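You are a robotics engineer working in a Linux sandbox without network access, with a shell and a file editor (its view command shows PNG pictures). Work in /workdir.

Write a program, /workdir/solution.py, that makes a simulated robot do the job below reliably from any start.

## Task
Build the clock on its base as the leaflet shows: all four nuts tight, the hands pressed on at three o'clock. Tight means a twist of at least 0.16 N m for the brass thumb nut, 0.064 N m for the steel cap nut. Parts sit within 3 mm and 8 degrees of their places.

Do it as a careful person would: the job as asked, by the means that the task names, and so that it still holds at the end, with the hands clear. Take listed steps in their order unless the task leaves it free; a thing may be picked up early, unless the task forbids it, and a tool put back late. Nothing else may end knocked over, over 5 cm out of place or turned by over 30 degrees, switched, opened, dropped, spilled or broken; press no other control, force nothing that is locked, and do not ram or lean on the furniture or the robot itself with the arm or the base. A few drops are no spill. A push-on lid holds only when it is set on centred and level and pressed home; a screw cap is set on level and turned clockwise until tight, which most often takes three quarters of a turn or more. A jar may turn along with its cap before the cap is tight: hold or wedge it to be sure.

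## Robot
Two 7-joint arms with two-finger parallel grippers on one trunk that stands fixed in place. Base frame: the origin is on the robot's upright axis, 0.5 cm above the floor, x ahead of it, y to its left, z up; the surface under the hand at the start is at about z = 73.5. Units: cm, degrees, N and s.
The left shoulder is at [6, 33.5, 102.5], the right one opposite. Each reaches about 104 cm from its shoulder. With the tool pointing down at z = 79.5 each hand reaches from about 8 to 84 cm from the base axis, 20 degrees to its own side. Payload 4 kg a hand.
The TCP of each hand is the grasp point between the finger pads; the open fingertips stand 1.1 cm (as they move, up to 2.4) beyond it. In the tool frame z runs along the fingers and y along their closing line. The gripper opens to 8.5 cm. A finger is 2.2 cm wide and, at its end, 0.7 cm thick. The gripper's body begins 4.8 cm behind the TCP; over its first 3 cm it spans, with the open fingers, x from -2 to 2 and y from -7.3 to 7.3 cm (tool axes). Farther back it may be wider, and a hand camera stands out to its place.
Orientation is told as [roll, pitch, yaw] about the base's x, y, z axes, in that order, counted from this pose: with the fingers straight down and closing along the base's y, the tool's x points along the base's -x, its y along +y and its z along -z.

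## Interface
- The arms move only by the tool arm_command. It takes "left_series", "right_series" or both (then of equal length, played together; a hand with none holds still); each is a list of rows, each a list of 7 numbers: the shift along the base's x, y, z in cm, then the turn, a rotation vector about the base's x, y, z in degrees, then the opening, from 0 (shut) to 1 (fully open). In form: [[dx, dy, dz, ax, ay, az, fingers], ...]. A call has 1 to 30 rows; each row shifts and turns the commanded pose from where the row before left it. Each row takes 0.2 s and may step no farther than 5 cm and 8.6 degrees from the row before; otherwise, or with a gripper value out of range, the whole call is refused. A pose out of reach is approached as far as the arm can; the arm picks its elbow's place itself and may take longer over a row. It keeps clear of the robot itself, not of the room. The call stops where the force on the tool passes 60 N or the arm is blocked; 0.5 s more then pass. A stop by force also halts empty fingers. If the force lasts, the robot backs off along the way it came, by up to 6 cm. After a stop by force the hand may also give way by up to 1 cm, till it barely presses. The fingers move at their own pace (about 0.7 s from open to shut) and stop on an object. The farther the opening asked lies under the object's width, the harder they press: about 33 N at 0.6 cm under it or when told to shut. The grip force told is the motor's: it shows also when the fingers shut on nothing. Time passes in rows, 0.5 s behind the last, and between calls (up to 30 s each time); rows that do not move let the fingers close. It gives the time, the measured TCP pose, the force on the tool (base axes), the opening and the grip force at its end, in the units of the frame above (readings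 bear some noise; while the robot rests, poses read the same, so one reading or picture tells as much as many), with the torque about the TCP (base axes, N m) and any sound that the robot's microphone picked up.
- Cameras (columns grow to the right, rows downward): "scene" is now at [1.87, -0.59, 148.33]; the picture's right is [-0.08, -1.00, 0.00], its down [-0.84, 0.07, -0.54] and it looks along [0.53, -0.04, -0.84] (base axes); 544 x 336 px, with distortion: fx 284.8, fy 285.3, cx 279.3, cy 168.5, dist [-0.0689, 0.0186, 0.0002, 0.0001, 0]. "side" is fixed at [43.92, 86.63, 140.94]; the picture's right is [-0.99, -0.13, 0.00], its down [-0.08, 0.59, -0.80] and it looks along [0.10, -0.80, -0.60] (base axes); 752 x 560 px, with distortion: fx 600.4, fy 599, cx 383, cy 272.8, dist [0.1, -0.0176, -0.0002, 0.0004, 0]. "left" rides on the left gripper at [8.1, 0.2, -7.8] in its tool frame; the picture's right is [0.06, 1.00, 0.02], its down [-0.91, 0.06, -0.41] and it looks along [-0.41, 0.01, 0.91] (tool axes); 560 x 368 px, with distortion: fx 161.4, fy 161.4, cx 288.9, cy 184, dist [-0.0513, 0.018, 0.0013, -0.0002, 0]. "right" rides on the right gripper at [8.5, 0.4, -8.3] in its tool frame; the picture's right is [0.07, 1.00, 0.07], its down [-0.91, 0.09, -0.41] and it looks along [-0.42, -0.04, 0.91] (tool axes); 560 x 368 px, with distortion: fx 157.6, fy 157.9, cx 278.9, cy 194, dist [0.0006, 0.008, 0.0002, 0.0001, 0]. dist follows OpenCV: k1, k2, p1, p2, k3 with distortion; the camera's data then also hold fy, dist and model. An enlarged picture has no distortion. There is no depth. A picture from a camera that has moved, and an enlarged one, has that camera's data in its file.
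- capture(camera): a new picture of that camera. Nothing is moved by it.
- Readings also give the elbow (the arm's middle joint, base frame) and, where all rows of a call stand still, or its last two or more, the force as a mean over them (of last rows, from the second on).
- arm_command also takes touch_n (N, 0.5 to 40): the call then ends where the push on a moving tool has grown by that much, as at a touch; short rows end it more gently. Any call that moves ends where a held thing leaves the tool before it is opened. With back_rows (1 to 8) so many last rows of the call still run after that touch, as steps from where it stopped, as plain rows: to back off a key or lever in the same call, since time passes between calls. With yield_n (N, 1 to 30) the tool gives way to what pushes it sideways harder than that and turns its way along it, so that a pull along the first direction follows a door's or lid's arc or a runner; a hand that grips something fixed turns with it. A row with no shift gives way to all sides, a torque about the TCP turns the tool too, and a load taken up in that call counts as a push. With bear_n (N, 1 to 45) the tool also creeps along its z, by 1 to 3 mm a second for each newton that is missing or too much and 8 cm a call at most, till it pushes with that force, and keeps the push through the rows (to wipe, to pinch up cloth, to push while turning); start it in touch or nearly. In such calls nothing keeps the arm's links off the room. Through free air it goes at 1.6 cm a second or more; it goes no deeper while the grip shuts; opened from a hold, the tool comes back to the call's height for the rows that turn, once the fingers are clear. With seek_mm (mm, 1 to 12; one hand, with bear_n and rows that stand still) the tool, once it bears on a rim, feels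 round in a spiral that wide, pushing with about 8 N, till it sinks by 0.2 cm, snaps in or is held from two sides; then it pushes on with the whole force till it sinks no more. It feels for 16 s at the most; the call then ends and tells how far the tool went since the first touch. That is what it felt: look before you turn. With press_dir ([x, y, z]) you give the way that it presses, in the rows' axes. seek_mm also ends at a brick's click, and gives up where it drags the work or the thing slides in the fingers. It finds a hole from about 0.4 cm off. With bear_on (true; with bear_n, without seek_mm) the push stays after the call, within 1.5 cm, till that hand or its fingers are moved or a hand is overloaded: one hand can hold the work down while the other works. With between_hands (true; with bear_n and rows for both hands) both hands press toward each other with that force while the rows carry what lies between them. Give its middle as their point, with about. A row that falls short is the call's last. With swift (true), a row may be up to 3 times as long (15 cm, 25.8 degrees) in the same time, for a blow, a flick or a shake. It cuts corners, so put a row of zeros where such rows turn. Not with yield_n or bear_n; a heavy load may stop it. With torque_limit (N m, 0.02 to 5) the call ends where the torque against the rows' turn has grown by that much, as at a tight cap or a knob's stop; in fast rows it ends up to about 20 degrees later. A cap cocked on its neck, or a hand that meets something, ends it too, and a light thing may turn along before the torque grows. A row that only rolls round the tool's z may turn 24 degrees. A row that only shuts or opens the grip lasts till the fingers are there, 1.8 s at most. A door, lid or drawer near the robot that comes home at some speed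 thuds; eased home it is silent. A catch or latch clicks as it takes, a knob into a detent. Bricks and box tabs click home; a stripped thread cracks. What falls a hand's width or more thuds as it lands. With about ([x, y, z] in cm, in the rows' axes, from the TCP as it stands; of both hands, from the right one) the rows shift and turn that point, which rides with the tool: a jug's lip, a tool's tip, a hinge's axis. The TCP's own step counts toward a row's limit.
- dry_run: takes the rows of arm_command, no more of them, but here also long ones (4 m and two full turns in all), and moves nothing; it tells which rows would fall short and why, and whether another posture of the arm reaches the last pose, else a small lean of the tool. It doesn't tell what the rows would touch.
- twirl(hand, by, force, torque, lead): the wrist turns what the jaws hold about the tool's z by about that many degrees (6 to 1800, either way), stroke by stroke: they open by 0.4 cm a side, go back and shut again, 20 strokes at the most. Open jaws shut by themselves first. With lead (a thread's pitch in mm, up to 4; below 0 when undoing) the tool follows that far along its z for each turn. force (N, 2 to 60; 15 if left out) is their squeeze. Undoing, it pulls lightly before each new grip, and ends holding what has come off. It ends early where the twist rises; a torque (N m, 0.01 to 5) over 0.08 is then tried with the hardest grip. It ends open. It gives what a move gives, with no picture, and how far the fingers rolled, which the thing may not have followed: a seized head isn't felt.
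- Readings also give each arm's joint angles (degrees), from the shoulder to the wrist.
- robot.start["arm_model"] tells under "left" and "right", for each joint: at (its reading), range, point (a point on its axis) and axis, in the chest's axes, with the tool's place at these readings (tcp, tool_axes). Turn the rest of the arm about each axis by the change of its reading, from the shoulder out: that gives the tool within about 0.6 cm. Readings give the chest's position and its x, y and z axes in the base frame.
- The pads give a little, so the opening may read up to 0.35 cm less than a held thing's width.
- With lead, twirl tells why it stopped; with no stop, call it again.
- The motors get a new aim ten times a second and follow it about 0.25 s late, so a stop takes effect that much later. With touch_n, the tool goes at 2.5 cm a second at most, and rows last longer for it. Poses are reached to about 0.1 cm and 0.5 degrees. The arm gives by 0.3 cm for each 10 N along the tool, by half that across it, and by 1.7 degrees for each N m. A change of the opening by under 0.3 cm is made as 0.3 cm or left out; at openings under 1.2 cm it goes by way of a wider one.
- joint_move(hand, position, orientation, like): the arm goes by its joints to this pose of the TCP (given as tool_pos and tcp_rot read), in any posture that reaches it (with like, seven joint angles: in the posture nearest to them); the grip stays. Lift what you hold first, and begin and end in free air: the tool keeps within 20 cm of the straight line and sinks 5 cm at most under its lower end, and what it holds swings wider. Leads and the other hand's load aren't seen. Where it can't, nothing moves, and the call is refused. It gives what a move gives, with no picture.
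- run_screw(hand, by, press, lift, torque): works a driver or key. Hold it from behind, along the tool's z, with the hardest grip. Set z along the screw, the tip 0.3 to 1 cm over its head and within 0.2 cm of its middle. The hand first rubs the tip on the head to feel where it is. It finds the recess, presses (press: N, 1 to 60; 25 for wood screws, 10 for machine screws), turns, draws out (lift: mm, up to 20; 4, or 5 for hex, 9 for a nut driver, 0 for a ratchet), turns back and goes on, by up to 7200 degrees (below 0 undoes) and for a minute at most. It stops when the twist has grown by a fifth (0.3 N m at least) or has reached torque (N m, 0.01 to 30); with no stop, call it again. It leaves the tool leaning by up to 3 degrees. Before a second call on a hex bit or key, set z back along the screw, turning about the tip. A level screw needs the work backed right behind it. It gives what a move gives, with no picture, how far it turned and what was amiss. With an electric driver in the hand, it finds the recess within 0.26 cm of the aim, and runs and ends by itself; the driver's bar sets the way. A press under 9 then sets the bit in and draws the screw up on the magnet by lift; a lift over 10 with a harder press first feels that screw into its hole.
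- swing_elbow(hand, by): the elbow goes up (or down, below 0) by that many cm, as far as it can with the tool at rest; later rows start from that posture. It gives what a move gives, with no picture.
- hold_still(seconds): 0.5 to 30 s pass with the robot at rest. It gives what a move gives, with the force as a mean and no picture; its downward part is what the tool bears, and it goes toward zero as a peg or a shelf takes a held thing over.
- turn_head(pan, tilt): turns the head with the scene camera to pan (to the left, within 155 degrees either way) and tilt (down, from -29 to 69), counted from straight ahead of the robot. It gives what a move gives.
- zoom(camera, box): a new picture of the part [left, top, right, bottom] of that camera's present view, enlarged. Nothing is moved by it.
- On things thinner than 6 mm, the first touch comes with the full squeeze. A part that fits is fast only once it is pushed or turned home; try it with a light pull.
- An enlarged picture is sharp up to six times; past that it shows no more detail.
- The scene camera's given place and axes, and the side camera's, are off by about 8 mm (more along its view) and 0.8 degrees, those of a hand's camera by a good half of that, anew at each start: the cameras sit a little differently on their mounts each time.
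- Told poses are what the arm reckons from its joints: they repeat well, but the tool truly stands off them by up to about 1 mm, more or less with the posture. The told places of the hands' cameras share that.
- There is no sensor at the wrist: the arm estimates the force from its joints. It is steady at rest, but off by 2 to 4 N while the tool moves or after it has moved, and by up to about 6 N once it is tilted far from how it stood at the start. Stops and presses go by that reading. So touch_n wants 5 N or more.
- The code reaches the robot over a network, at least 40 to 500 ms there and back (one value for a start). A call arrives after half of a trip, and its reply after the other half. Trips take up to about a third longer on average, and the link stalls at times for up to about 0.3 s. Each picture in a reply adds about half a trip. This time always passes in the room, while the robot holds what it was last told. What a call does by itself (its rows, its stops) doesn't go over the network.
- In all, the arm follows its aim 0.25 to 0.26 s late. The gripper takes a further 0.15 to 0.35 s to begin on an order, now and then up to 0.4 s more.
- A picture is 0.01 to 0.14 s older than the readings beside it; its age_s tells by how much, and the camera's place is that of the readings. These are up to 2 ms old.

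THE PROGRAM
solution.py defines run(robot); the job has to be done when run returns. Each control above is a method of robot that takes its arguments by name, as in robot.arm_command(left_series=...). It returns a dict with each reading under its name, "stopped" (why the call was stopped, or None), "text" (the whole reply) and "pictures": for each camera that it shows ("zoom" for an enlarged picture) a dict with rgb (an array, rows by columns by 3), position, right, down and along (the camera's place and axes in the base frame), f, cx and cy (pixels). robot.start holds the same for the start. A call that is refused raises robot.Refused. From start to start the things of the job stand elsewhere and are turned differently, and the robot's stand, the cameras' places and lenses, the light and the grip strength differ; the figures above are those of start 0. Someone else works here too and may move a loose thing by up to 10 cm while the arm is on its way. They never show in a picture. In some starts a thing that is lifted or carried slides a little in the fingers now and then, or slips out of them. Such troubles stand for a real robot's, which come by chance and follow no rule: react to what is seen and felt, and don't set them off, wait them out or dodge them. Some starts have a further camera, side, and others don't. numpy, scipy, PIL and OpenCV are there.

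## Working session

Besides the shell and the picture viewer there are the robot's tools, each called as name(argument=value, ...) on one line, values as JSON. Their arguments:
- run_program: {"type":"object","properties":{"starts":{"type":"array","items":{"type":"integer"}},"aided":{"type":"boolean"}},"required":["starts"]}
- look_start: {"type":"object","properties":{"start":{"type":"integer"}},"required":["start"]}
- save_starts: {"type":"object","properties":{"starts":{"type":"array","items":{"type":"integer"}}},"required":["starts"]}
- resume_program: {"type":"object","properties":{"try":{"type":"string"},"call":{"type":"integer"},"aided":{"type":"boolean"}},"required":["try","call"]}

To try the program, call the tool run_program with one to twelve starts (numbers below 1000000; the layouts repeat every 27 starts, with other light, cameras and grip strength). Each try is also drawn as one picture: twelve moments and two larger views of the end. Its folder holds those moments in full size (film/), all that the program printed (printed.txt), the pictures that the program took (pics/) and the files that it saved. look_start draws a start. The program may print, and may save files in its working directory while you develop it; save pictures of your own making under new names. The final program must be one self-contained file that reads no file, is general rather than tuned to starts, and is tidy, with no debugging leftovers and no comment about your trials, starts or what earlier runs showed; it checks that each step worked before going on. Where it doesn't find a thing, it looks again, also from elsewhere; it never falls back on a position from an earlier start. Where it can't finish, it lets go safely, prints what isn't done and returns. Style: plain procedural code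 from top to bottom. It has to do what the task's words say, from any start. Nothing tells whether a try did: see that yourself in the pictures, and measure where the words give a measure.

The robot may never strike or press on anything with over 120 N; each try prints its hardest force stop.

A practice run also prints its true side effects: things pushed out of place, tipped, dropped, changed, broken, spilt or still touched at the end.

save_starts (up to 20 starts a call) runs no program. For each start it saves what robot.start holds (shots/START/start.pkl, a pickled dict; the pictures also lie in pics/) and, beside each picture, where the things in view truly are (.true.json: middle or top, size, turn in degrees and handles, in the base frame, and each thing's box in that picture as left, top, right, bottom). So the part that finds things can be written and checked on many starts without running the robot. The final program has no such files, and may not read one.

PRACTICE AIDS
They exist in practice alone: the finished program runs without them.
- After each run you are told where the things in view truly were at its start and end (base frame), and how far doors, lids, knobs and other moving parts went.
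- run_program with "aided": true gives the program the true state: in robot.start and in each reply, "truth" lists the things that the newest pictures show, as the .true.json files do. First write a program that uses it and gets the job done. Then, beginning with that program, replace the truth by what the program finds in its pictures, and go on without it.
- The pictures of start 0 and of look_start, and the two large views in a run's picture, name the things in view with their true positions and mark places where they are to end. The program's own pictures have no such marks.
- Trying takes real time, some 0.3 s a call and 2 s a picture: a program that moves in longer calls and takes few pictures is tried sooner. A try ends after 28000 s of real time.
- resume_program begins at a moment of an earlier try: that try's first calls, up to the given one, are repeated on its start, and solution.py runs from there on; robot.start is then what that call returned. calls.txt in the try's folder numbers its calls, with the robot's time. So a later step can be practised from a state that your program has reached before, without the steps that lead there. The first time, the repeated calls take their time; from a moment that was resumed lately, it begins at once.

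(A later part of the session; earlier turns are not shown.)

run_program(starts=[332,333,334,335,336,337,338,339,340,341,342,343], aided=true)

```text
start 332: the program ran to its end; ended at 1709 s after 1049 calls; force stops 0; side effects: none; picture: runs/036_start332/film.png
truly, at the start (base frame, cm): clock base middle [66.2, -2.3, 79.4], turned -68.0 degrees; spring barrel middle [47.3, -35.4, 74.1], turned 17.0 degrees; centre wheel middle [51.3, 36.5, 75.1], turned -140.0 degrees; copper third wheel middle [77.3, 40.0, 74.4], turned 69.0 degrees; steel escape wheel middle [67.6, 43.1, 74.3], turned 31.0 degrees; black anchor middle [56.8, -30.6, 73.8], turned 42.0 degrees; brass bridge middle [46.5, -0.9, 74.5], turned 98.0 degrees; clock bell middle [55.3, 20.2, 74.1], turned 167.0 degrees; small hour wheel middle [45.3, 26.1, 73.9], turned -178.0 degrees; dial ring middle [85.4, -25.9, 73.8], turned 11.0 degrees; brass thumb nut middle [52.0, -21.6, 73.6], turned -70.0 degrees; brass thumb nut middle [62.4, -22.9, 73.6], turned -78.0 degrees; brass thumb nut middle [60.6, 36.8, 73.6], turned 84.0 degrees; short hour hand middle [53.6, -47.1, 73.5], turned 98.0 degrees; long minute hand middle [70.0, -48.5, 73.5], turned 47.0 degrees; steel cap nut middle [78.3, 11.7, 73.8], turned 101.0 degrees
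truly, at the end (base frame, cm): clock base middle [66.2, -2.3, 79.4], turned -68.0 degrees; spring barrel middle [64.6, 1.8, 76.4], turned 79.0 degrees; centre wheel middle [66.2, -2.3, 77.4], turned 131.0 degrees; copper third wheel middle [67.6, -5.7, 78.7], turned -8.0 degrees; steel escape wheel middle [68.8, -8.8, 79.2], turned -15.0 degrees; black anchor middle [69.7, -11.1, 79.7], turned -64.0 degrees; brass bridge middle [66.2, -2.4, 80.9], turned 112.0 degrees; clock bell middle [67.0, 9.3, 78.6], turned 159.0 degrees; small hour wheel middle [66.2, -2.3, 82.0], turned 156.0 degrees; dial ring middle [66.2, -2.3, 81.6], turned -68.0 degrees; brass thumb nut middle [66.9, 9.3, 80.2], turned -48.0 degrees; brass thumb nut middle [70.6, -13.3, 81.7], turned -76.0 degrees; brass thumb nut middle [61.8, 8.6, 81.7], turned 43.0 degrees; short hour hand middle [67.0, -4.3, 83.2], turned -68.0 degrees; long minute hand middle [69.2, -1.1, 84.2], turned -68.0 degrees; steel cap nut middle [66.2, -2.3, 85.3], turned 94.0 degrees
The clock is built.

start 333: the program ran to its end; ended at 2230 s after 1104 calls; force stops 0; side effects: none; picture: runs/036_start333/film.png
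truly, at the start (base frame, cm): clock base middle [67.3, 21.3, 80.0], turned -69.0 degrees; spring barrel middle [52.3, 51.8, 74.7], turned 55.0 degrees; centre wheel middle [61.4, 58.0, 76.7], turned -172.0 degrees; copper third wheel middle [76.4, 40.6, 75.0], turned 81.0 degrees; steel escape wheel middle [76.4, 59.2, 74.9], turned 107.0 degrees; black anchor middle [59.5, 1.5, 74.4], turned 75.0 degrees; brass bridge middle [53.0, 16.4, 75.1], turned 97.0 degrees; clock bell middle [48.9, 71.1, 74.7], turned 149.0 degrees; small hour wheel middle [56.6, -8.3, 74.5], turned -157.0 degrees; dial ring middle [72.0, -8.5, 74.4], turned -52.0 degrees; brass thumb nut middle [45.1, 26.3, 74.2], turned -102.0 degrees; brass thumb nut middle [46.8, 31.9, 74.2], turned -18.0 degrees; brass thumb nut middle [53.5, -21.1, 74.2], turned 138.0 degrees; short hour hand middle [54.2, -30.2, 74.1], turned -161.0 degrees; long minute hand middle [74.5, -19.9, 74.1], turned -63.0 degrees; steel cap nut middle [59.1, 5.1, 74.4], turned 115.0 degrees
truly, at the end (base frame, cm): clock base middle [67.3, 21.3, 80.0], turned -69.0 degrees; spring barrel middle [65.7, 25.5, 77.0], turned 16.0 degrees; centre wheel middle [67.3, 21.4, 78.0], turned 120.0 degrees; copper third wheel middle [68.7, 18.0, 79.3], turned 172.0 degrees; steel escape wheel middle [69.9, 14.9, 79.8], turned 43.0 degrees; black anchor middle [70.7, 12.6, 80.3], turned -65.0 degrees; brass bridge middle [67.3, 21.3, 81.5], turned 111.0 degrees; clock bell middle [68.2, 32.9, 79.2], turned 97.0 degrees; small hour wheel middle [67.3, 21.4, 82.6], turned -136.0 degrees; dial ring middle [67.3, 21.3, 82.2], turned -69.0 degrees; brass thumb nut middle [63.0, 32.3, 82.3], turned -106.0 degrees; brass thumb nut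 middle [71.6, 10.3, 82.3], turned -59.0 degrees; brass thumb nut middle [68.1, 32.9, 80.8], turned 178.0 degrees; short hour hand middle [68.1, 19.4, 83.8], turned -68.0 degrees; long minute hand middle [70.4, 22.4, 84.8], turned -71.0 degrees; steel cap nut middle [67.3, 21.3, 85.9], turned -170.0 degrees
The clock is built.

start 334: the program ran to its end; ended at 2044 s after 1063 calls; force stops 0; side effects: none; picture: runs/036_start334/film.png
truly, at the start (base frame, cm): clock base middle [70.6, -6.0, 79.7], turned -83.0 degrees; spring barrel middle [69.3, 46.3, 74.4], turned -135.0 degrees; centre wheel middle [87.9, 24.9, 75.4], turned -53.0 degrees; copper third wheel middle [76.0, 17.7, 75.7], turned 113.0 degrees; steel escape wheel middle [66.5, 38.9, 74.6], turned 144.0 degrees; black anchor middle [53.6, -40.3, 74.1], turned -33.0 degrees; brass bridge middle [48.8, -5.5, 74.8], turned -84.0 degrees; clock bell middle [62.0, 21.5, 74.4], turned 50.0 degrees; small hour wheel middle [54.8, 34.2, 74.2], turned 130.0 degrees; dial ring middle [67.9, -35.1, 74.1], turned -69.0 degrees; brass thumb nut middle [46.7, -20.5, 73.9], turned -171.0 degrees; brass thumb nut middle [54.5, -29.7, 73.9], turned -84.0 degrees; brass thumb nut middle [44.3, -34.6, 73.9], turned -82.0 degrees; short hour hand middle [44.2, -51.6, 73.8], turned -170.0 degrees; long minute hand middle [65.6, -48.3, 73.8], turned 68.0 degrees; steel cap nut middle [52.4, 10.3, 74.1], turned -159.0 degrees
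truly, at the end (base frame, cm): clock base middle [70.6, -6.0, 79.7], turned -83.0 degrees; spring barrel middle [70.1, -1.5, 76.7], turned -178.0 degrees; centre wheel middle [70.6, -6.0, 77.7], turned -95.0 degrees; copper third wheel middle [71.0, -9.6, 79.0], turned 108.0 degrees; steel escape wheel middle [71.3, -12.8, 79.5], turned 65.0 degrees; black anchor middle [71.6, -15.3, 80.0], turned -79.0 degrees; brass bridge middle [70.6, -6.0, 81.2], turned -83.0 degrees; clock bell middle [74.3, 5.0, 78.9], turned 37.0 degrees; small hour wheel middle [70.6, -5.9, 82.3], turned 148.0 degrees; dial ring middle [70.6, -6.0, 81.9], turned -83.0 degrees; brass thumb nut middle [71.9, -17.7, 82.0], turned 174.0 degrees; brass thumb nut middle [69.2, 5.8, 82.0], turned -128.0 degrees; brass thumb nut middle [74.3, 5.0, 80.5], turned -5.0 degrees; short hour hand middle [70.8, -8.1, 83.5], turned -84.0 degrees; long minute hand middle [73.8, -5.6, 84.5], turned -84.0 degrees; steel cap nut middle [70.6, -6.0, 85.6], turned -172.0 degrees
The clock is built.

start 335: the program ran to its end; ended at 2246 s after 1280 calls; force stops 0; side effects: none; picture: runs/036_start335/film.png
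truly, at the start (base frame, cm): clock base middle [65.7, -9.9, 80.4], turned -103.0 degrees; spring barrel middle [75.0, 37.8, 75.1], turned 164.0 degrees; centre wheel middle [56.5, 31.7, 76.1], turned 134.0 degrees; copper third wheel middle [65.9, 16.9, 76.4], turned 133.0 degrees; steel escape wheel middle [49.4, 18.2, 75.3], turned -82.0 degrees; black anchor middle [92.0, 20.0, 74.9], turned 117.0 degrees; brass bridge middle [51.5, -6.8, 75.6], turned 65.0 degrees; clock bell middle [54.9, 16.1, 75.2], turned -74.0 degrees; small hour wheel middle [44.0, -8.1, 74.9], turned -128.0 degrees; dial ring middle [62.9, -33.8, 74.9], turned 7.0 degrees; brass thumb nut middle [51.1, -32.8, 74.7], turned 149.0 degrees; brass thumb nut middle [46.8, -29.9, 74.7], turned 49.0 degrees; brass thumb nut middle [41.5, -40.0, 74.7], turned 75.0 degrees; short hour hand middle [60.4, -48.8, 74.6], turned -101.0 degrees; long minute hand middle [51.8, -45.5, 74.6], turned -90.0 degrees; steel cap nut middle [51.8, -27.2, 74.8], turned -178.0 degrees
truly, at the end (base frame, cm): clock base middle [65.7, -9.9, 80.4], turned -103.0 degrees; spring barrel middle [66.7, -5.5, 77.5], turned 111.0 degrees; centre wheel middle [65.7, -9.9, 78.5], turned 142.0 degrees; copper third wheel middle [64.9, -13.4, 79.8], turned 139.0 degrees; steel escape wheel middle [64.2, -16.6, 80.3], turned -83.0 degrees; black anchor middle [63.6, -19.1, 80.7], turned -99.0 degrees; brass bridge middle [65.8, -9.9, 82.0], turned 77.0 degrees; clock bell middle [72.9, -0.7, 79.7], turned -118.0 degrees; small hour wheel middle [65.8, -9.9, 83.0], turned -111.0 degrees; dial ring middle [65.7, -9.9, 82.7], turned -103.0 degrees; brass thumb nut middle [63.1, -21.4, 82.8], turned 149.0 degrees; brass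 thumb nut middle [68.3, 1.6, 82.8], turned 54.0 degrees; brass thumb nut middle [72.9, -0.8, 81.3], turned -171.0 degrees; short hour hand middle [65.3, -12.0, 84.3], turned -102.0 degrees; long minute hand middle [68.9, -10.6, 85.2], turned -103.0 degrees; steel cap nut middle [65.7, -9.9, 86.4], turned -141.0 degrees
The clock is built.

start 336: the program ran to its end; ended at 2244 s after 1177 calls; force stops 0; side effects: none; picture: runs/036_start336/film.png
truly, at the start (base frame, cm): clock base middle [67.0, 9.3, 79.5], turned -79.0 degrees; spring barrel middle [46.9, 36.5, 74.2], turned -1.0 degrees; centre wheel middle [57.6, 32.7, 75.2], turned -133.0 degrees; copper third wheel middle [72.4, 31.9, 74.5], turned -111.0 degrees; steel escape wheel middle [62.9, 43.8, 75.4], turned -133.0 degrees; black anchor middle [44.3, 46.6, 73.9], turned -118.0 degrees; brass bridge middle [52.0, 11.7, 74.6], turned 109.0 degrees; clock bell middle [48.3, 1.2, 74.2], turned -167.0 degrees; small hour wheel middle [52.9, 45.5, 74.0], turned -178.0 degrees; dial ring middle [72.9, -13.8, 73.9], turned -58.0 degrees; brass thumb nut middle [82.8, 45.6, 73.7], turned -81.0 degrees; brass thumb nut middle [58.2, -13.3, 73.7], turned -68.0 degrees; brass thumb nut middle [55.9, -23.3, 73.7], turned -7.0 degrees; short hour hand middle [65.7, -31.3, 73.6], turned -124.0 degrees; long minute hand middle [86.6, -31.3, 73.6], turned 115.0 degrees; steel cap nut middle [55.0, -15.0, 73.9], turned -56.0 degrees
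truly, at the end (base frame, cm): clock base middle [66.9, 9.3, 79.5], turned -79.0 degrees; spring barrel middle [66.0, 13.7, 76.5], turned -30.0 degrees; centre wheel middle [66.9, 9.3, 77.5], turned 180.0 degrees; copper third wheel middle [67.6, 5.8, 78.8], turned -171.0 degrees; steel escape wheel middle [68.2, 2.6, 79.3], turned -65.0 degrees; black anchor middle [68.7, 0.1, 79.8], turned -77.0 degrees; brass bridge middle [66.9, 9.4, 81.0], turned 101.0 degrees; clock bell middle [69.9, 20.6, 78.7], turned -176.0 degrees; small hour wheel middle [66.9, 9.3, 82.1], turned 122.0 degrees; dial ring middle [66.9, 9.3, 81.7], turned -79.0 degrees; brass thumb nut middle [69.8, 20.6, 80.3], turned -123.0 degrees; brass thumb nut middle [69.2, -2.2, 81.8], turned -94.0 degrees; brass thumb nut middle [64.6, 20.9, 81.8], turned 7.0 degrees; short hour hand middle [67.3, 7.3, 83.3], turned -78.0 degrees; long minute hand middle [70.1, 10.0, 84.3], turned -78.0 degrees; steel cap nut middle [66.9, 9.3, 85.4], turned -35.0 degrees
The clock is built.

start 337: the program ran to its end; ended at 2111 s after 1114 calls; force stops 0; side effects: none; picture: runs/036_start337/film.png
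truly, at the start (base frame, cm): clock base middle [68.9, 3.5, 81.0], turned -98.0 degrees; spring barrel middle [63.1, 24.9, 75.7], turned 15.0 degrees; centre wheel middle [54.6, 36.9, 76.7], turned -12.0 degrees; copper third wheel middle [73.9, 37.9, 77.0], turned -121.0 degrees; steel escape wheel middle [54.2, 27.4, 75.9], turned 64.0 degrees; black anchor middle [50.6, -10.7, 75.5], turned 164.0 degrees; brass bridge middle [50.3, 8.6, 76.2], turned 82.0 degrees; clock bell middle [53.8, -20.6, 75.8], turned 140.0 degrees; small hour wheel middle [62.5, 45.2, 75.5], turned 22.0 degrees; dial ring middle [73.1, -25.7, 75.5], turned -172.0 degrees; brass thumb nut middle [71.2, 47.5, 75.3], turned -105.0 degrees; brass thumb nut middle [47.1, -17.7, 75.3], turned 145.0 degrees; brass thumb nut middle [59.9, -30.4, 75.3], turned 49.0 degrees; short hour hand middle [72.8, -40.1, 75.2], turned -10.0 degrees; long minute hand middle [43.9, -35.9, 75.2], turned -33.0 degrees; steel cap nut middle [86.2, 35.6, 75.4], turned -169.0 degrees
truly, at the end (base frame, cm): clock base middle [68.9, 3.5, 81.0], turned -98.0 degrees; spring barrel middle [69.5, 7.9, 78.1], turned -23.0 degrees; centre wheel middle [68.9, 3.5, 79.1], turned -83.0 degrees; copper third wheel middle [68.4, -0.1, 80.4], turned -76.0 degrees; steel escape wheel middle [68.0, -3.3, 80.9], turned 54.0 degrees; black anchor middle [67.6, -5.8, 81.3], turned -97.0 degrees; brass bridge middle [68.9, 3.5, 82.6], turned 82.0 degrees; clock bell middle [75.3, 13.2, 80.3], turned 172.0 degrees; small hour wheel middle [69.0, 3.5, 83.6], turned 2.0 degrees; dial ring middle [68.9, 3.5, 83.3], turned -98.0 degrees; brass thumb nut middle [70.5, 15.2, 83.4], turned -114.0 degrees; brass thumb nut middle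 [67.3, -8.2, 83.4], turned 134.0 degrees; brass thumb nut middle [75.3, 13.2, 81.9], turned 31.0 degrees; short hour hand middle [68.6, 1.4, 84.9], turned -98.0 degrees; long minute hand middle [72.1, 3.1, 85.8], turned -97.0 degrees; steel cap nut middle [68.9, 3.5, 87.0], turned 154.0 degrees
The clock is built.

start 338: the program ran to its end; ended at 1966 s after 1241 calls; force stops 0; side effects: none; picture: runs/036_start338/film.png
truly, at the start (base frame, cm): clock base middle [67.5, 26.1, 81.2], turned -63.0 degrees; spring barrel middle [43.4, 64.2, 75.9], turned -79.0 degrees; centre wheel middle [56.6, 55.1, 76.9], turned 58.0 degrees; copper third wheel middle [55.1, 43.0, 76.2], turned -175.0 degrees; steel escape wheel middle [75.1, 51.1, 76.1], turned 150.0 degrees; black anchor middle [59.5, 72.7, 75.6], turned 145.0 degrees; brass bridge middle [51.1, 22.0, 76.3], turned -77.0 degrees; clock bell middle [56.8, -6.5, 75.9], turned -25.0 degrees; small hour wheel middle [66.6, 5.8, 75.7], turned -171.0 degrees; dial ring middle [87.7, -0.7, 75.6], turned 89.0 degrees; brass thumb nut middle [55.1, 2.3, 75.4], turned 122.0 degrees; brass thumb nut middle [45.3, 40.6, 75.4], turned 173.0 degrees; brass thumb nut middle [60.8, -2.6, 75.4], turned -112.0 degrees; short hour hand middle [65.4, -21.2, 75.3], turned -16.0 degrees; long minute hand middle [70.6, -3.8, 75.3], turned -119.0 degrees; steel cap nut middle [55.5, 67.4, 75.6], turned -123.0 degrees
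truly, at the end (base frame, cm): clock base middle [67.5, 26.1, 81.2], turned -63.0 degrees; spring barrel middle [65.5, 30.1, 78.2], turned -130.0 degrees; centre wheel middle [67.5, 26.1, 79.3], turned 4.0 degrees; copper third wheel middle [69.2, 22.8, 80.6], turned 114.0 degrees; steel escape wheel middle [70.6, 20.0, 81.1], turned 106.0 degrees; black anchor middle [71.7, 17.7, 81.5], turned -59.0 degrees; brass bridge middle [67.5, 26.1, 82.7], turned -63.0 degrees; clock bell middle [67.2, 37.8, 80.4], turned -18.0 degrees; small hour wheel middle [67.5, 26.1, 83.8], turned 168.0 degrees; dial ring middle [67.5, 26.1, 83.4], turned -63.0 degrees; brass thumb nut middle [62.2, 36.7, 83.5], turned 155.0 degrees; brass thumb nut middle [72.8, 15.6, 83.5], turned 134.0 degrees; brass thumb nut middle [67.2, 37.8, 82.0], turned -81.0 degrees; short hour hand middle [68.4, 24.2, 85.1], turned -64.0 degrees; long minute hand middle [70.4, 27.5, 86.0], turned -65.0 degrees; steel cap nut middle [67.5, 26.1, 87.1], turned -155.0 degrees
The clock is built.

start 339: the program ran to its end; ended at 1643 s after 1043 calls; force stops 0; side effects: none; picture: runs/036_start339/film.png
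truly, at the start (base frame, cm): clock base middle [51.9, -0.4, 80.5], turned -176.0 degrees; spring barrel middle [37.6, 16.0, 75.2], turned -108.0 degrees; centre wheel middle [56.9, 20.4, 77.2], turned 49.0 degrees; copper third wheel middle [43.8, 33.0, 75.5], turned 76.0 degrees; steel escape wheel middle [34.2, 40.1, 75.4], turned 161.0 degrees; black anchor middle [28.9, 17.0, 75.0], turned 48.0 degrees; brass bridge middle [33.0, -6.9, 75.7], turned 98.0 degrees; clock bell middle [48.3, 44.4, 75.3], turned 21.0 degrees; small hour wheel middle [51.3, -19.7, 75.0], turned 0.0 degrees; dial ring middle [73.3, -38.3, 75.0], turned 96.0 degrees; brass thumb nut middle [46.1, -26.0, 74.8], turned -64.0 degrees; brass thumb nut middle [50.1, -35.9, 74.8], turned 98.0 degrees; brass thumb nut middle [35.2, 33.0, 74.8], turned 148.0 degrees; short hour hand middle [50.0, -49.2, 74.7], turned 136.0 degrees; long minute hand middle [60.3, -50.7, 74.7], turned 116.0 degrees; steel cap nut middle [38.0, -32.1, 74.9], turned -111.0 degrees
truly, at the end (base frame, cm): clock base middle [51.8, -0.4, 80.5], turned -176.0 degrees; spring barrel middle [56.3, -0.1, 77.6], turned -123.0 degrees; centre wheel middle [51.9, -0.4, 78.6], turned 39.0 degrees; copper third wheel middle [48.2, -0.6, 79.9], turned 55.0 degrees; steel escape wheel middle [45.0, -0.9, 80.4], turned 106.0 degrees; black anchor middle [42.4, -1.1, 80.8], turned -175.0 degrees; brass bridge middle [51.8, -0.5, 82.1], turned -176.0 degrees; clock bell middle [62.6, -4.7, 79.8], turned -64.0 degrees; small hour wheel middle [51.8, -0.4, 83.1], turned 14.0 degrees; dial ring middle [51.8, -0.4, 82.8], turned -176.0 degrees; brass thumb nut middle [40.1, -1.3, 82.9], turned -40.0 degrees; brass thumb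 nut middle [63.6, 0.4, 82.9], turned 116.0 degrees; brass thumb nut middle [62.7, -4.6, 81.4], turned 69.0 degrees; short hour hand middle [49.7, -0.6, 84.4], turned -175.0 degrees; long minute hand middle [52.1, -3.6, 85.3], turned -176.0 degrees; steel cap nut middle [51.8, -0.4, 86.5], turned -67.0 degrees
The clock is built.

start 340: the program ran to its end; ended at 1995 s after 1166 calls; force stops 0; side effects: none; picture: runs/036_start340/film.png
truly, at the start (base frame, cm): clock base middle [74.1, -11.7, 81.0], turned -94.0 degrees; spring barrel middle [58.2, 30.3, 75.8], turned -165.0 degrees; centre wheel middle [69.4, 14.2, 76.8], turned -158.0 degrees; copper third wheel middle [59.3, 13.3, 76.1], turned 23.0 degrees; steel escape wheel middle [82.1, 31.8, 76.0], turned 3.0 degrees; black anchor middle [52.7, -15.6, 75.5], turned -178.0 degrees; brass bridge middle [60.5, -4.7, 76.2], turned -101.0 degrees; clock bell middle [68.1, 29.0, 75.8], turned -179.0 degrees; small hour wheel middle [53.0, 17.1, 75.6], turned -130.0 degrees; dial ring middle [71.1, -40.1, 75.5], turned -88.0 degrees; brass thumb nut middle [68.1, 42.3, 75.3], turned 45.0 degrees; brass thumb nut middle [48.1, -25.0, 75.3], turned -89.0 degrees; brass thumb nut middle [57.7, -31.9, 75.3], turned -128.0 degrees; short hour hand middle [67.1, -56.6, 75.2], turned 38.0 degrees; long minute hand middle [49.0, -52.4, 75.2], turned 80.0 degrees; steel cap nut middle [46.9, -33.3, 75.5], turned -57.0 degrees
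truly, at the end (base frame, cm): clock base middle [74.1, -11.6, 81.0], turned -94.0 degrees; spring barrel middle [74.4, -7.2, 78.1], turned 172.0 degrees; centre wheel middle [74.1, -11.6, 79.1], turned 159.0 degrees; copper third wheel middle [73.8, -15.3, 80.4], turned 28.0 degrees; steel escape wheel middle [73.6, -18.5, 80.9], turned 18.0 degrees; black anchor middle [73.4, -21.0, 81.4], turned -90.0 degrees; brass bridge middle [74.1, -11.6, 82.6], turned -94.0 degrees; clock bell middle [79.8, -1.6, 80.3], turned 127.0 degrees; small hour wheel middle [74.1, -11.6, 83.7], turned 112.0 degrees; dial ring middle [74.1, -11.6, 83.3], turned -94.0 degrees; brass thumb nut middle [74.9, 0.1, 83.4], turned -42.0 degrees; brass thumb nut middle [79.8, -1.5, 81.9], turned -133.0 degrees; brass thumb nut middle [73.2, -23.4, 83.4], turned -135.0 degrees; short hour hand middle [73.9, -13.8, 84.9], turned -94.0 degrees; steel cap nut middle [74.1, -11.6, 87.0], turned -91.0 degrees
The clock is built.

start 341: the program ran to its end; ended at 2998 s after 1438 calls; force stops 0; side effects: none; picture: runs/036_start341/film.png
truly, at the start (base frame, cm): clock base middle [67.1, 3.1, 79.9], turned -84.0 degrees; spring barrel middle [51.3, 16.8, 74.6], turned -41.0 degrees; centre wheel middle [65.1, 49.7, 75.6], turned -125.0 degrees; copper third wheel middle [80.1, 32.7, 74.9], turned -3.0 degrees; steel escape wheel middle [81.0, 22.8, 74.8], turned 0.0 degrees; black anchor middle [55.9, -24.3, 74.3], turned 179.0 degrees; brass bridge middle [52.8, -4.5, 75.0], turned -88.0 degrees; clock bell middle [58.5, 29.6, 74.6], turned -49.0 degrees; small hour wheel middle [63.3, -24.1, 74.4], turned 6.0 degrees; dial ring middle [76.2, -21.5, 74.3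], turned 98.0 degrees; brass thumb nut middle [48.6, -26.8, 74.1], turned 176.0 degrees; brass thumb nut middle [64.0, -18.6, 74.1], turned -53.0 degrees; brass thumb nut middle [50.9, 45.3, 74.1], turned -36.0 degrees; short hour hand middle [57.7, -33.1, 74.0], turned -2.0 degrees; long minute hand middle [56.1, -38.4, 74.0], turned 96.0 degrees; steel cap nut middle [55.3, 40.2, 74.3], turned -55.0 degrees
truly, at the end (base frame, cm): clock base middle [67.1, 3.1, 79.9], turned -84.0 degrees; spring barrel middle [66.6, 7.5, 76.9], turned -55.0 degrees; centre wheel middle [67.1, 3.1, 78.0], turned 151.0 degrees; copper third wheel middle [67.5, -0.5, 79.3], turned 53.0 degrees; steel escape wheel middle [67.8, -3.8, 79.8], turned 16.0 degrees; black anchor middle [68.0, -6.3, 80.2], turned -80.0 degrees; brass bridge middle [67.2, 3.0, 81.4], turned -84.0 degrees; clock bell middle [71.0, 14.1, 79.1], turned -72.0 degrees; small hour wheel middle [67.1, 3.2, 82.5], turned -38.0 degrees; dial ring middle [67.1, 3.1, 82.1], turned -84.0 degrees; brass thumb nut middle [68.3, -8.6, 82.2], turned 125.0 degrees; brass thumb nut middle [71.0, 14.1, 80.7], turned -86.0 degrees; brass thumb nut middle [65.9, 14.9, 82.2], turned -95.0 degrees; short hour hand middle [67.3, 1.0, 83.8], turned -84.0 degrees; long minute hand middle [70.3, 3.5, 84.7], turned -84.0 degrees; steel cap nut middle [67.1, 3.1, 85.8], turned -89.0 degrees
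The clock is built.

start 342: the program ran to its end; ended at 2187 s after 1178 calls; force stops 0; side effects: none; picture: runs/036_start342/film.png
truly, at the start (base frame, cm): clock base middle [72.3, 11.0, 79.4], turned -72.0 degrees; spring barrel middle [67.2, 33.8, 74.1], turned -78.0 degrees; centre wheel middle [58.4, 41.5, 75.1], turned -177.0 degrees; copper third wheel middle [54.1, 29.1, 74.4], turned -155.0 degrees; steel escape wheel middle [75.1, 44.8, 75.3], turned 134.0 degrees; black anchor middle [65.1, -9.2, 73.9], turned 134.0 degrees; brass bridge middle [57.1, 3.7, 74.6], turned 85.0 degrees; clock bell middle [74.2, 54.0, 74.2], turned -70.0 degrees; small hour wheel middle [65.0, -16.4, 73.9], turned -90.0 degrees; dial ring middle [80.4, -16.4, 73.9], turned -35.0 degrees; brass thumb nut middle [65.1, -24.4, 73.7], turned -172.0 degrees; brass thumb nut middle [62.2, 52.3, 73.7], turned 29.0 degrees; brass thumb nut middle [68.7, 42.0, 73.7], turned 66.0 degrees; short hour hand middle [75.1, -41.0, 73.6], turned -154.0 degrees; long minute hand middle [62.2, -32.4, 73.6], turned -41.0 degrees; steel cap nut middle [56.9, -22.9, 73.8], turned 79.0 degrees
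truly, at the end (base frame, cm): clock base middle [72.3, 11.0, 79.4], turned -72.0 degrees; spring barrel middle [70.9, 15.2, 76.5], turned -98.0 degrees; centre wheel middle [72.3, 11.0, 77.5], turned 143.0 degrees; copper third wheel middle [73.5, 7.5, 78.8], turned -147.0 degrees; steel escape wheel middle [74.4, 4.5, 79.3], turned 92.0 degrees; black anchor middle [75.2, 2.0, 79.8], turned -68.0 degrees; brass bridge middle [72.2, 11.0, 81.0], turned 108.0 degrees; clock bell middle [73.8, 22.5, 78.7], turned -41.0 degrees; small hour wheel middle [72.3, 11.0, 82.0], turned -88.0 degrees; dial ring middle [72.3, 11.0, 81.7], turned -72.0 degrees; brass thumb nut middle [76.0, -0.2, 81.8], turned 131.0 degrees; brass thumb nut middle [68.6, 22.2, 81.8], turned -14.0 degrees; brass thumb nut middle [73.7, 22.5, 80.3], turned 44.0 degrees; short hour hand middle [72.9, 9.0, 83.3], turned -72.0 degrees; long minute hand middle [75.3, 12.0, 84.2], turned -71.0 degrees; steel cap nut middle [72.3, 11.0, 85.4], turned 117.0 degrees
The clock is built.

start 343: the program ran to its end; ended at 1892 s after 1130 calls; force stops 0; side effects: none; picture: runs/036_start343/film.png
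truly, at the start (base frame, cm): clock base middle [68.9, 10.7, 79.3], turned -87.0 degrees; spring barrel middle [63.4, 64.8, 74.0], turned 94.0 degrees; centre wheel middle [75.7, 49.4, 76.0], turned -99.0 degrees; copper third wheel middle [67.6, 35.5, 74.3], turned 180.0 degrees; steel escape wheel middle [66.7, 49.8, 74.2], turned 179.0 degrees; black anchor middle [59.6, 53.4, 73.8], turned -77.0 degrees; brass bridge middle [52.5, 10.1, 74.5], turned -74.0 degrees; clock bell middle [85.4, 27.0, 74.1], turned -74.0 degrees; small hour wheel middle [68.8, -22.5, 73.8], turned -13.0 degrees; dial ring middle [86.3, -14.3, 73.8], turned -16.0 degrees; brass thumb nut middle [81.7, 48.7, 73.6], turned 129.0 degrees; brass thumb nut middle [56.4, -20.5, 73.6], turned 121.0 degrees; brass thumb nut middle [56.3, -13.3, 73.6], turned 44.0 degrees; short hour hand middle [70.7, -37.5, 73.5], turned -135.0 degrees; long minute hand middle [69.5, -28.8, 73.5], turned 70.0 degrees; steel cap nut middle [66.5, -6.3, 73.7], turned 9.0 degrees
truly, at the end (base frame, cm): clock base middle [68.9, 10.7, 79.3], turned -87.0 degrees; spring barrel middle [68.7, 15.2, 76.4], turned 27.0 degrees; centre wheel middle [68.9, 10.7, 77.4], turned -141.0 degrees; copper third wheel middle [69.1, 7.1, 78.7], turned 113.0 degrees; steel escape wheel middle [69.3, 3.8, 79.2], turned 110.0 degrees; black anchor middle [69.3, 1.3, 79.6], turned -83.0 degrees; brass bridge middle [68.9, 10.7, 80.9], turned -88.0 degrees; clock bell middle [73.4, 21.5, 78.6], turned -82.0 degrees; small hour wheel middle [68.9, 10.7, 81.9], turned 10.0 degrees; dial ring middle [68.9, 10.7, 81.6], turned -87.0 degrees; brass thumb nut middle [73.4, 21.5, 80.2], turned 92.0 degrees; brass thumb nut middle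 [69.5, -1.1, 81.7], turned 129.0 degrees; brass thumb nut middle [68.3, 22.5, 81.7], turned 89.0 degrees; short hour hand middle [69.0, 8.6, 83.2], turned -87.0 degrees; long minute hand middle [72.1, 11.0, 84.1], turned -84.0 degrees; steel cap nut middle [68.9, 10.7, 85.3], turned -108.0 degrees
The clock is built.
```

```bash
cd /workdir; python3 dev/odd.py 36; W=170 dev/n.sh 36 340 "seated minute" | tail -1; python3 dev/final.py; wc solution.py; cat src/00_head.py src/05_geometry.py src/10_motion.py
```

```text
332 
333  | third wheel third #209 SLIP LOST x.51 RELAY x.73 again gate1 | cap nut centre #1014 seek gate1
334  | minute hand centre #931 seek gate1
335  | centre wheel centre #171 SLIP LOST x.58 again | escape wheel escape #283 LOST x.68 again | anchor anchor #343 RELAY x.65 again SLIP LOST x.64 again | bridge centre #484 SLIP LOST x.88 again | minute hand centre #1157 PUSH
336  | escape wheel escape #241 SLIP LOST x.18 x.19 x.2 x.1 x.4 RELAY x.69 again | minute hand centre #983 RELAY x.65 again
337  | cap nut centre #1101 PUSH
338  | third wheel third #212 LOST x.38 x.11 x.09 x.13 x.1 again SLIP LOST x.39 x.11 x.09 x.1 x.09 again | thumb nut three #646 PUSH | dial centre #944 RELAY x.88 again
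339  | anchor anchor #302 seek gate1
340 
341  | escape wheel escape #233 LOST x.66 again | bridge centre #383 SLIP LOST x.87 x.87 RELAY x.85 RELAY x.82 RELAY x.88 RELAY x.87 again | dial centre #1000 LOST x.85 again SLIP LOST x.11 x.11 x.73 again | hour hand centre #1148 SLIP LOST x.7 again gate1 | minute hand centre #1261 gate1 look2 again
342  | anchor anchor #278 RELAY x.66 again | dial centre #898 LOST x.84 again
343  | hour hand centre #914 gate1 | minute hand centre #937 RELAY x.74 again | cap nut centre #1042 seek gate1
#1025 seated minute hand 2 .76 [-. -.01 -.06] .18 true off [-.04 . .01] -.0 tilt 0
1984 lines
 1984 12898 98598 solution.py
from collections import namedtuple
from contextlib import suppress
from functools import lru_cache
from itertools import combinations, product
from types import SimpleNamespace

import cv2
import numpy as np
from numpy.linalg import norm
from scipy.ndimage import maximum_filter1d
from scipy.optimize import least_squares
from scipy.spatial import ConvexHull
from scipy.spatial.distance import cdist
from scipy.spatial.transform import Rotation

UP = np.array([0.0, 0.0, 1.0])
LEVEL = np.eye(3)
STILL = [0.0] * 6
NO_LOAD = np.zeros((1, 3))
TOOL_DOWN = np.diag([-1.0, 1.0, -1.0])
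SIDE = {'left': 1, 'right': -1}
SHOULDER = {hand: np.array([6.0, 33.3 * side, 102.5]) for hand, side in SIDE.items()}
UPPER_ARM, FOREARM, WRIST, WIDEST = 42.07, 31.43, 30.95, 8.5


# ---------------------------------------------------------------- geometry

def about_z(deg):
    c, s = np.cos(np.radians(deg)), np.sin(np.radians(deg))
    return np.array([[c, -s, 0], [s, c, 0], [0, 0, 1.0]])


def rodrigues(vector):
    return cv2.Rodrigues(np.asarray(vector, float))[0]


def wrap(deg):
    return (deg + 180) % 360 - 180


def bearing(vector):
    return np.degrees(np.arctan2(vector[1], vector[0]))


def lean_of(axes):
    return np.degrees(np.arccos(np.clip(axes[2, 2], -1, 1)))


def chain(first, second):
    """A pose is (position, axes as columns); this gives `second`, told in the frame `first`, in the outer frame."""
    return first[0] + first[1] @ second[0], first[1] @ second[1]


def inverse(pose):
    return -pose[1].T @ pose[0], pose[1].T


def shifted(pose, shift):
    return pose[0] + shift, pose[1]


def turned(pose, deg):
    return pose[0], about_z(deg) @ pose[1]


def upright(pose):
    return pose[0], about_z(bearing(pose[1][:, 0]))


def placed(pose, points):
    return np.asarray(points, float) @ pose[1].T + pose[0]


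def circle(radius, z, count=24, middle=(0, 0)):
    """Points on a level circle, each followed by its tangent."""
    a = (np.arange(count) + 0.5) * 2 * np.pi / count
    return np.column_stack([middle[0] + radius * np.cos(a), middle[1] + radius * np.sin(a), np.full(count, z),
                            -np.sin(a), np.cos(a), np.zeros(count)])


def line(a, b, count):
    a, b = np.array(a, float), np.array(b, float)
    along = (np.arange(count)[:, None] + 0.5) / count
    return np.hstack([a + (b - a) * along, np.tile((b - a) / norm(b - a), (count, 1))])


def mirrored(corners, z, step):
    """Points on a level polyline and on its mirror image across the x axis."""
    half = np.vstack([line((*a, z), (*b, z), max(1, round(norm(np.subtract(a, b)) / step)))
                      for a, b in zip(corners, corners[1:])])
    return np.vstack([half, half * [1, -1, 1, 1, -1, 1]])


def rectangle(x, y, z, step):
    return mirrored([(x, 0), (x, y), (-x, y), (-x, 0)], z, step)


def grid(middle, half_x, half_y, step):
    """Level points round a middle, as rows by columns by 3."""
    x, y = np.meshgrid(*[np.arange(-half, half + 1e-6, step) for half in (half_x, half_y)], indexing='ij')
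    return np.stack([x, y, 0 * x], -1) + middle


# ---------------------------------------------------------------- arms

def tool_axes(heading, tilt, roll=0.0):
    """Tool axes as columns: the camera's side faces `heading`, and the fingers lean that way by `tilt`."""
    lean = rodrigues([0, -np.radians(tilt), 0]) @ rodrigues([np.radians(roll), 0, 0])
    return about_z(heading) @ lean @ np.diag([1.0, -1, -1])


def azimuth(hand, p):
    return bearing(np.asarray(p)[:2] - SHOULDER[hand][:2])


def tool_angles(hand, p, axes):
    """Heading, tilt and roll, with the heading counted on the side that the wrist can turn through."""
    heading, pitch, roll = Rotation.from_matrix(axes @ np.diag([1.0, -1, -1])).as_euler('ZYX', degrees=True)
    ahead = azimuth(hand, p - WRIST * axes[:, 2])
    return np.array([ahead + wrap(heading - ahead), -pitch, roll])


def posture(hand, p, axes):
    """Elbow-up joint angles for a tool pose, and the wrist's distance from the shoulder."""
    z = axes[:, 2]
    wrist = p - WRIST * z - SHOULDER[hand]
    span = norm(wrist)
    d = np.clip(span, UPPER_ARM - FOREARM + 0.1, UPPER_ARM + FOREARM - 0.01)
    turn = np.arctan2(wrist[1], wrist[0])
    rise = np.arcsin(wrist[2] / span) + np.arccos((UPPER_ARM ** 2 + d * d - FOREARM ** 2) / (2 * UPPER_ARM * d))
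    bend = np.arccos((d * d - UPPER_ARM ** 2 - FOREARM ** 2) / (2 * UPPER_ARM * FOREARM))
    plane = about_z(np.degrees(turn)) @ rodrigues([0, np.pi / 2 - rise + bend, 0])
    m = plane.T @ axes @ np.diag([-1.0, -1, 1])
    side = SIDE[hand]
    joints = [-side * turn, np.pi / 2 - rise, 0, bend, side * np.arctan2(m[1, 2], m[0, 2]),
              np.arccos(np.clip(m[2, 2], -1, 1)), side * np.arctan2(m[2, 1], -m[2, 0])]
    return np.degrees(joints), span


def strain(hand, p, axes):
    """How awkward a tool pose is for the arm; infinite where it is out of reach."""
    q, span = posture(hand, p, axes)
    from_other = min(norm((point - SHOULDER[hand] * [1, -1, 1])[:2]) for point in (p, p - WRIST * axes[:, 2]))
    if not (29 < span < 72.6 and 14 < q[5] < 112 and abs(q[4]) < 125 and abs(q[6]) < 165 and abs(q[0]) < 120
            and from_other > 19):
        return np.inf
    over = [(span - 69) / 4, (38 - span) / 8, (28 - q[5]) / 12, (abs(q[4]) - 80) / 40, (abs(q[6]) - 100) / 60,
            (30 - from_other) / 6]
    return sum(max(0.0, x) ** 2 for x in over)


def tool(job, hand):
    turn = Rotation.from_euler('xyz', job.reading[hand + '_tcp_rot'], degrees=True).as_matrix()
    return np.array(job.reading[hand + '_tool_pos'], float), turn @ TOOL_DOWN


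def send(job, hand, steps, **options):
    """Plays rows of shifts and turns at the present opening; tells why they stopped, if they did."""
    rows = [[float(x) for x in step] + [float(job.opening[hand] / WIDEST)] for step in steps]
    for first in range(0, len(rows), 30):
        job.reading = job.robot.arm_command(**{hand + '_series': rows[first:first + 30]}, **options)
        job.heard += ''.join(row for row in job.reading['text'].splitlines() if row.startswith('heard'))
        if job.reading['stopped'] or 'out of reach' in job.reading['text']:
            return job.reading['stopped'] or 'out of reach'
    return None


def grip(job, hand, opening):
    job.opening[hand] = min(opening, WIDEST)
    send(job, hand, [STILL])
    return job.reading[hand + '_opening']


def path(hand, start, goal, pace=4.5):
    """Tool poses, a row apart, from one pose to another; the wrist goes straight, but in an arc round the shoulder."""
    first, last = tool_angles(hand, *start), tool_angles(hand, *goal)
    wrists = np.array([(p - WRIST * axes[:, 2] - SHOULDER[hand])[:2] for p, axes in (start, goal)])

    def at(part):
        axes, shares = tool_axes(*(first + part * (last - first))), np.array([1 - part, part])
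        out = max(norm(shares @ wrists), min(46, shares @ norm(wrists, axis=1)))
        wrist = out * about_z(shares @ bearing(wrists.T))[:2, 0]
        return np.append((SHOULDER[hand] + WRIST * axes[:, 2])[:2] + wrist, shares @ [start[0][2], goal[0][2]]), axes

    count = int(norm(last - first) / 8) + 1
    while True:
        poses = [at(k / count) for k in range(count + 1)]
        excess = (norm(np.reshape(rows_through(poses), (-1, 2, 3)), axis=2) / [pace, 8.3]).max()
        if excess <= 1:
            return poses[1:]
        count = int(count * excess) + 1


def rows_through(poses):
    return [[*(b[0] - a[0]), *Rotation.from_matrix(b[1] @ a[1].T).as_rotvec(degrees=True)]
            for a, b in zip(poses, poses[1:])]


def move(job, hand, *goals, pace=4.5, **options):
    poses = [tool(job, hand)]
    for goal in goals:
        poses += path(hand, poses[-1], goal, pace)
    return send(job, hand, rows_through(poses) + [STILL], **options)


def shift_by(job, hand, shift, pace=1.5, **options):
    count = int(norm(shift) / pace) + 1
    return send(job, hand, [[*(shift / count), 0, 0, 0]] * count + [STILL], **options)


def joint_move(job, hand, p, axes):
    """Goes by the joints to a pose, elbow up; tells whether there was a way."""
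    turn = Rotation.from_matrix(axes @ TOOL_DOWN).as_euler('xyz', degrees=True)
    with suppress(job.robot.Refused):
        job.reading = job.robot.joint_move(hand=hand, position=p.tolist(), orientation=turn.tolist(),
                                           like=posture(hand, p, axes)[0].tolist())
        return True
    return False


def park_pose(job, hand):
    """Where the hand waits: out to its side, and farther round if the work lies that way."""
    side = SIDE[hand]
    turn = side * np.clip(52 + side * bearing(job.base[0]), 72, 112)
    return SHOULDER[hand] + about_z(turn) @ [44, 0, 4], tool_axes(turn - 22 * side, 0)
```

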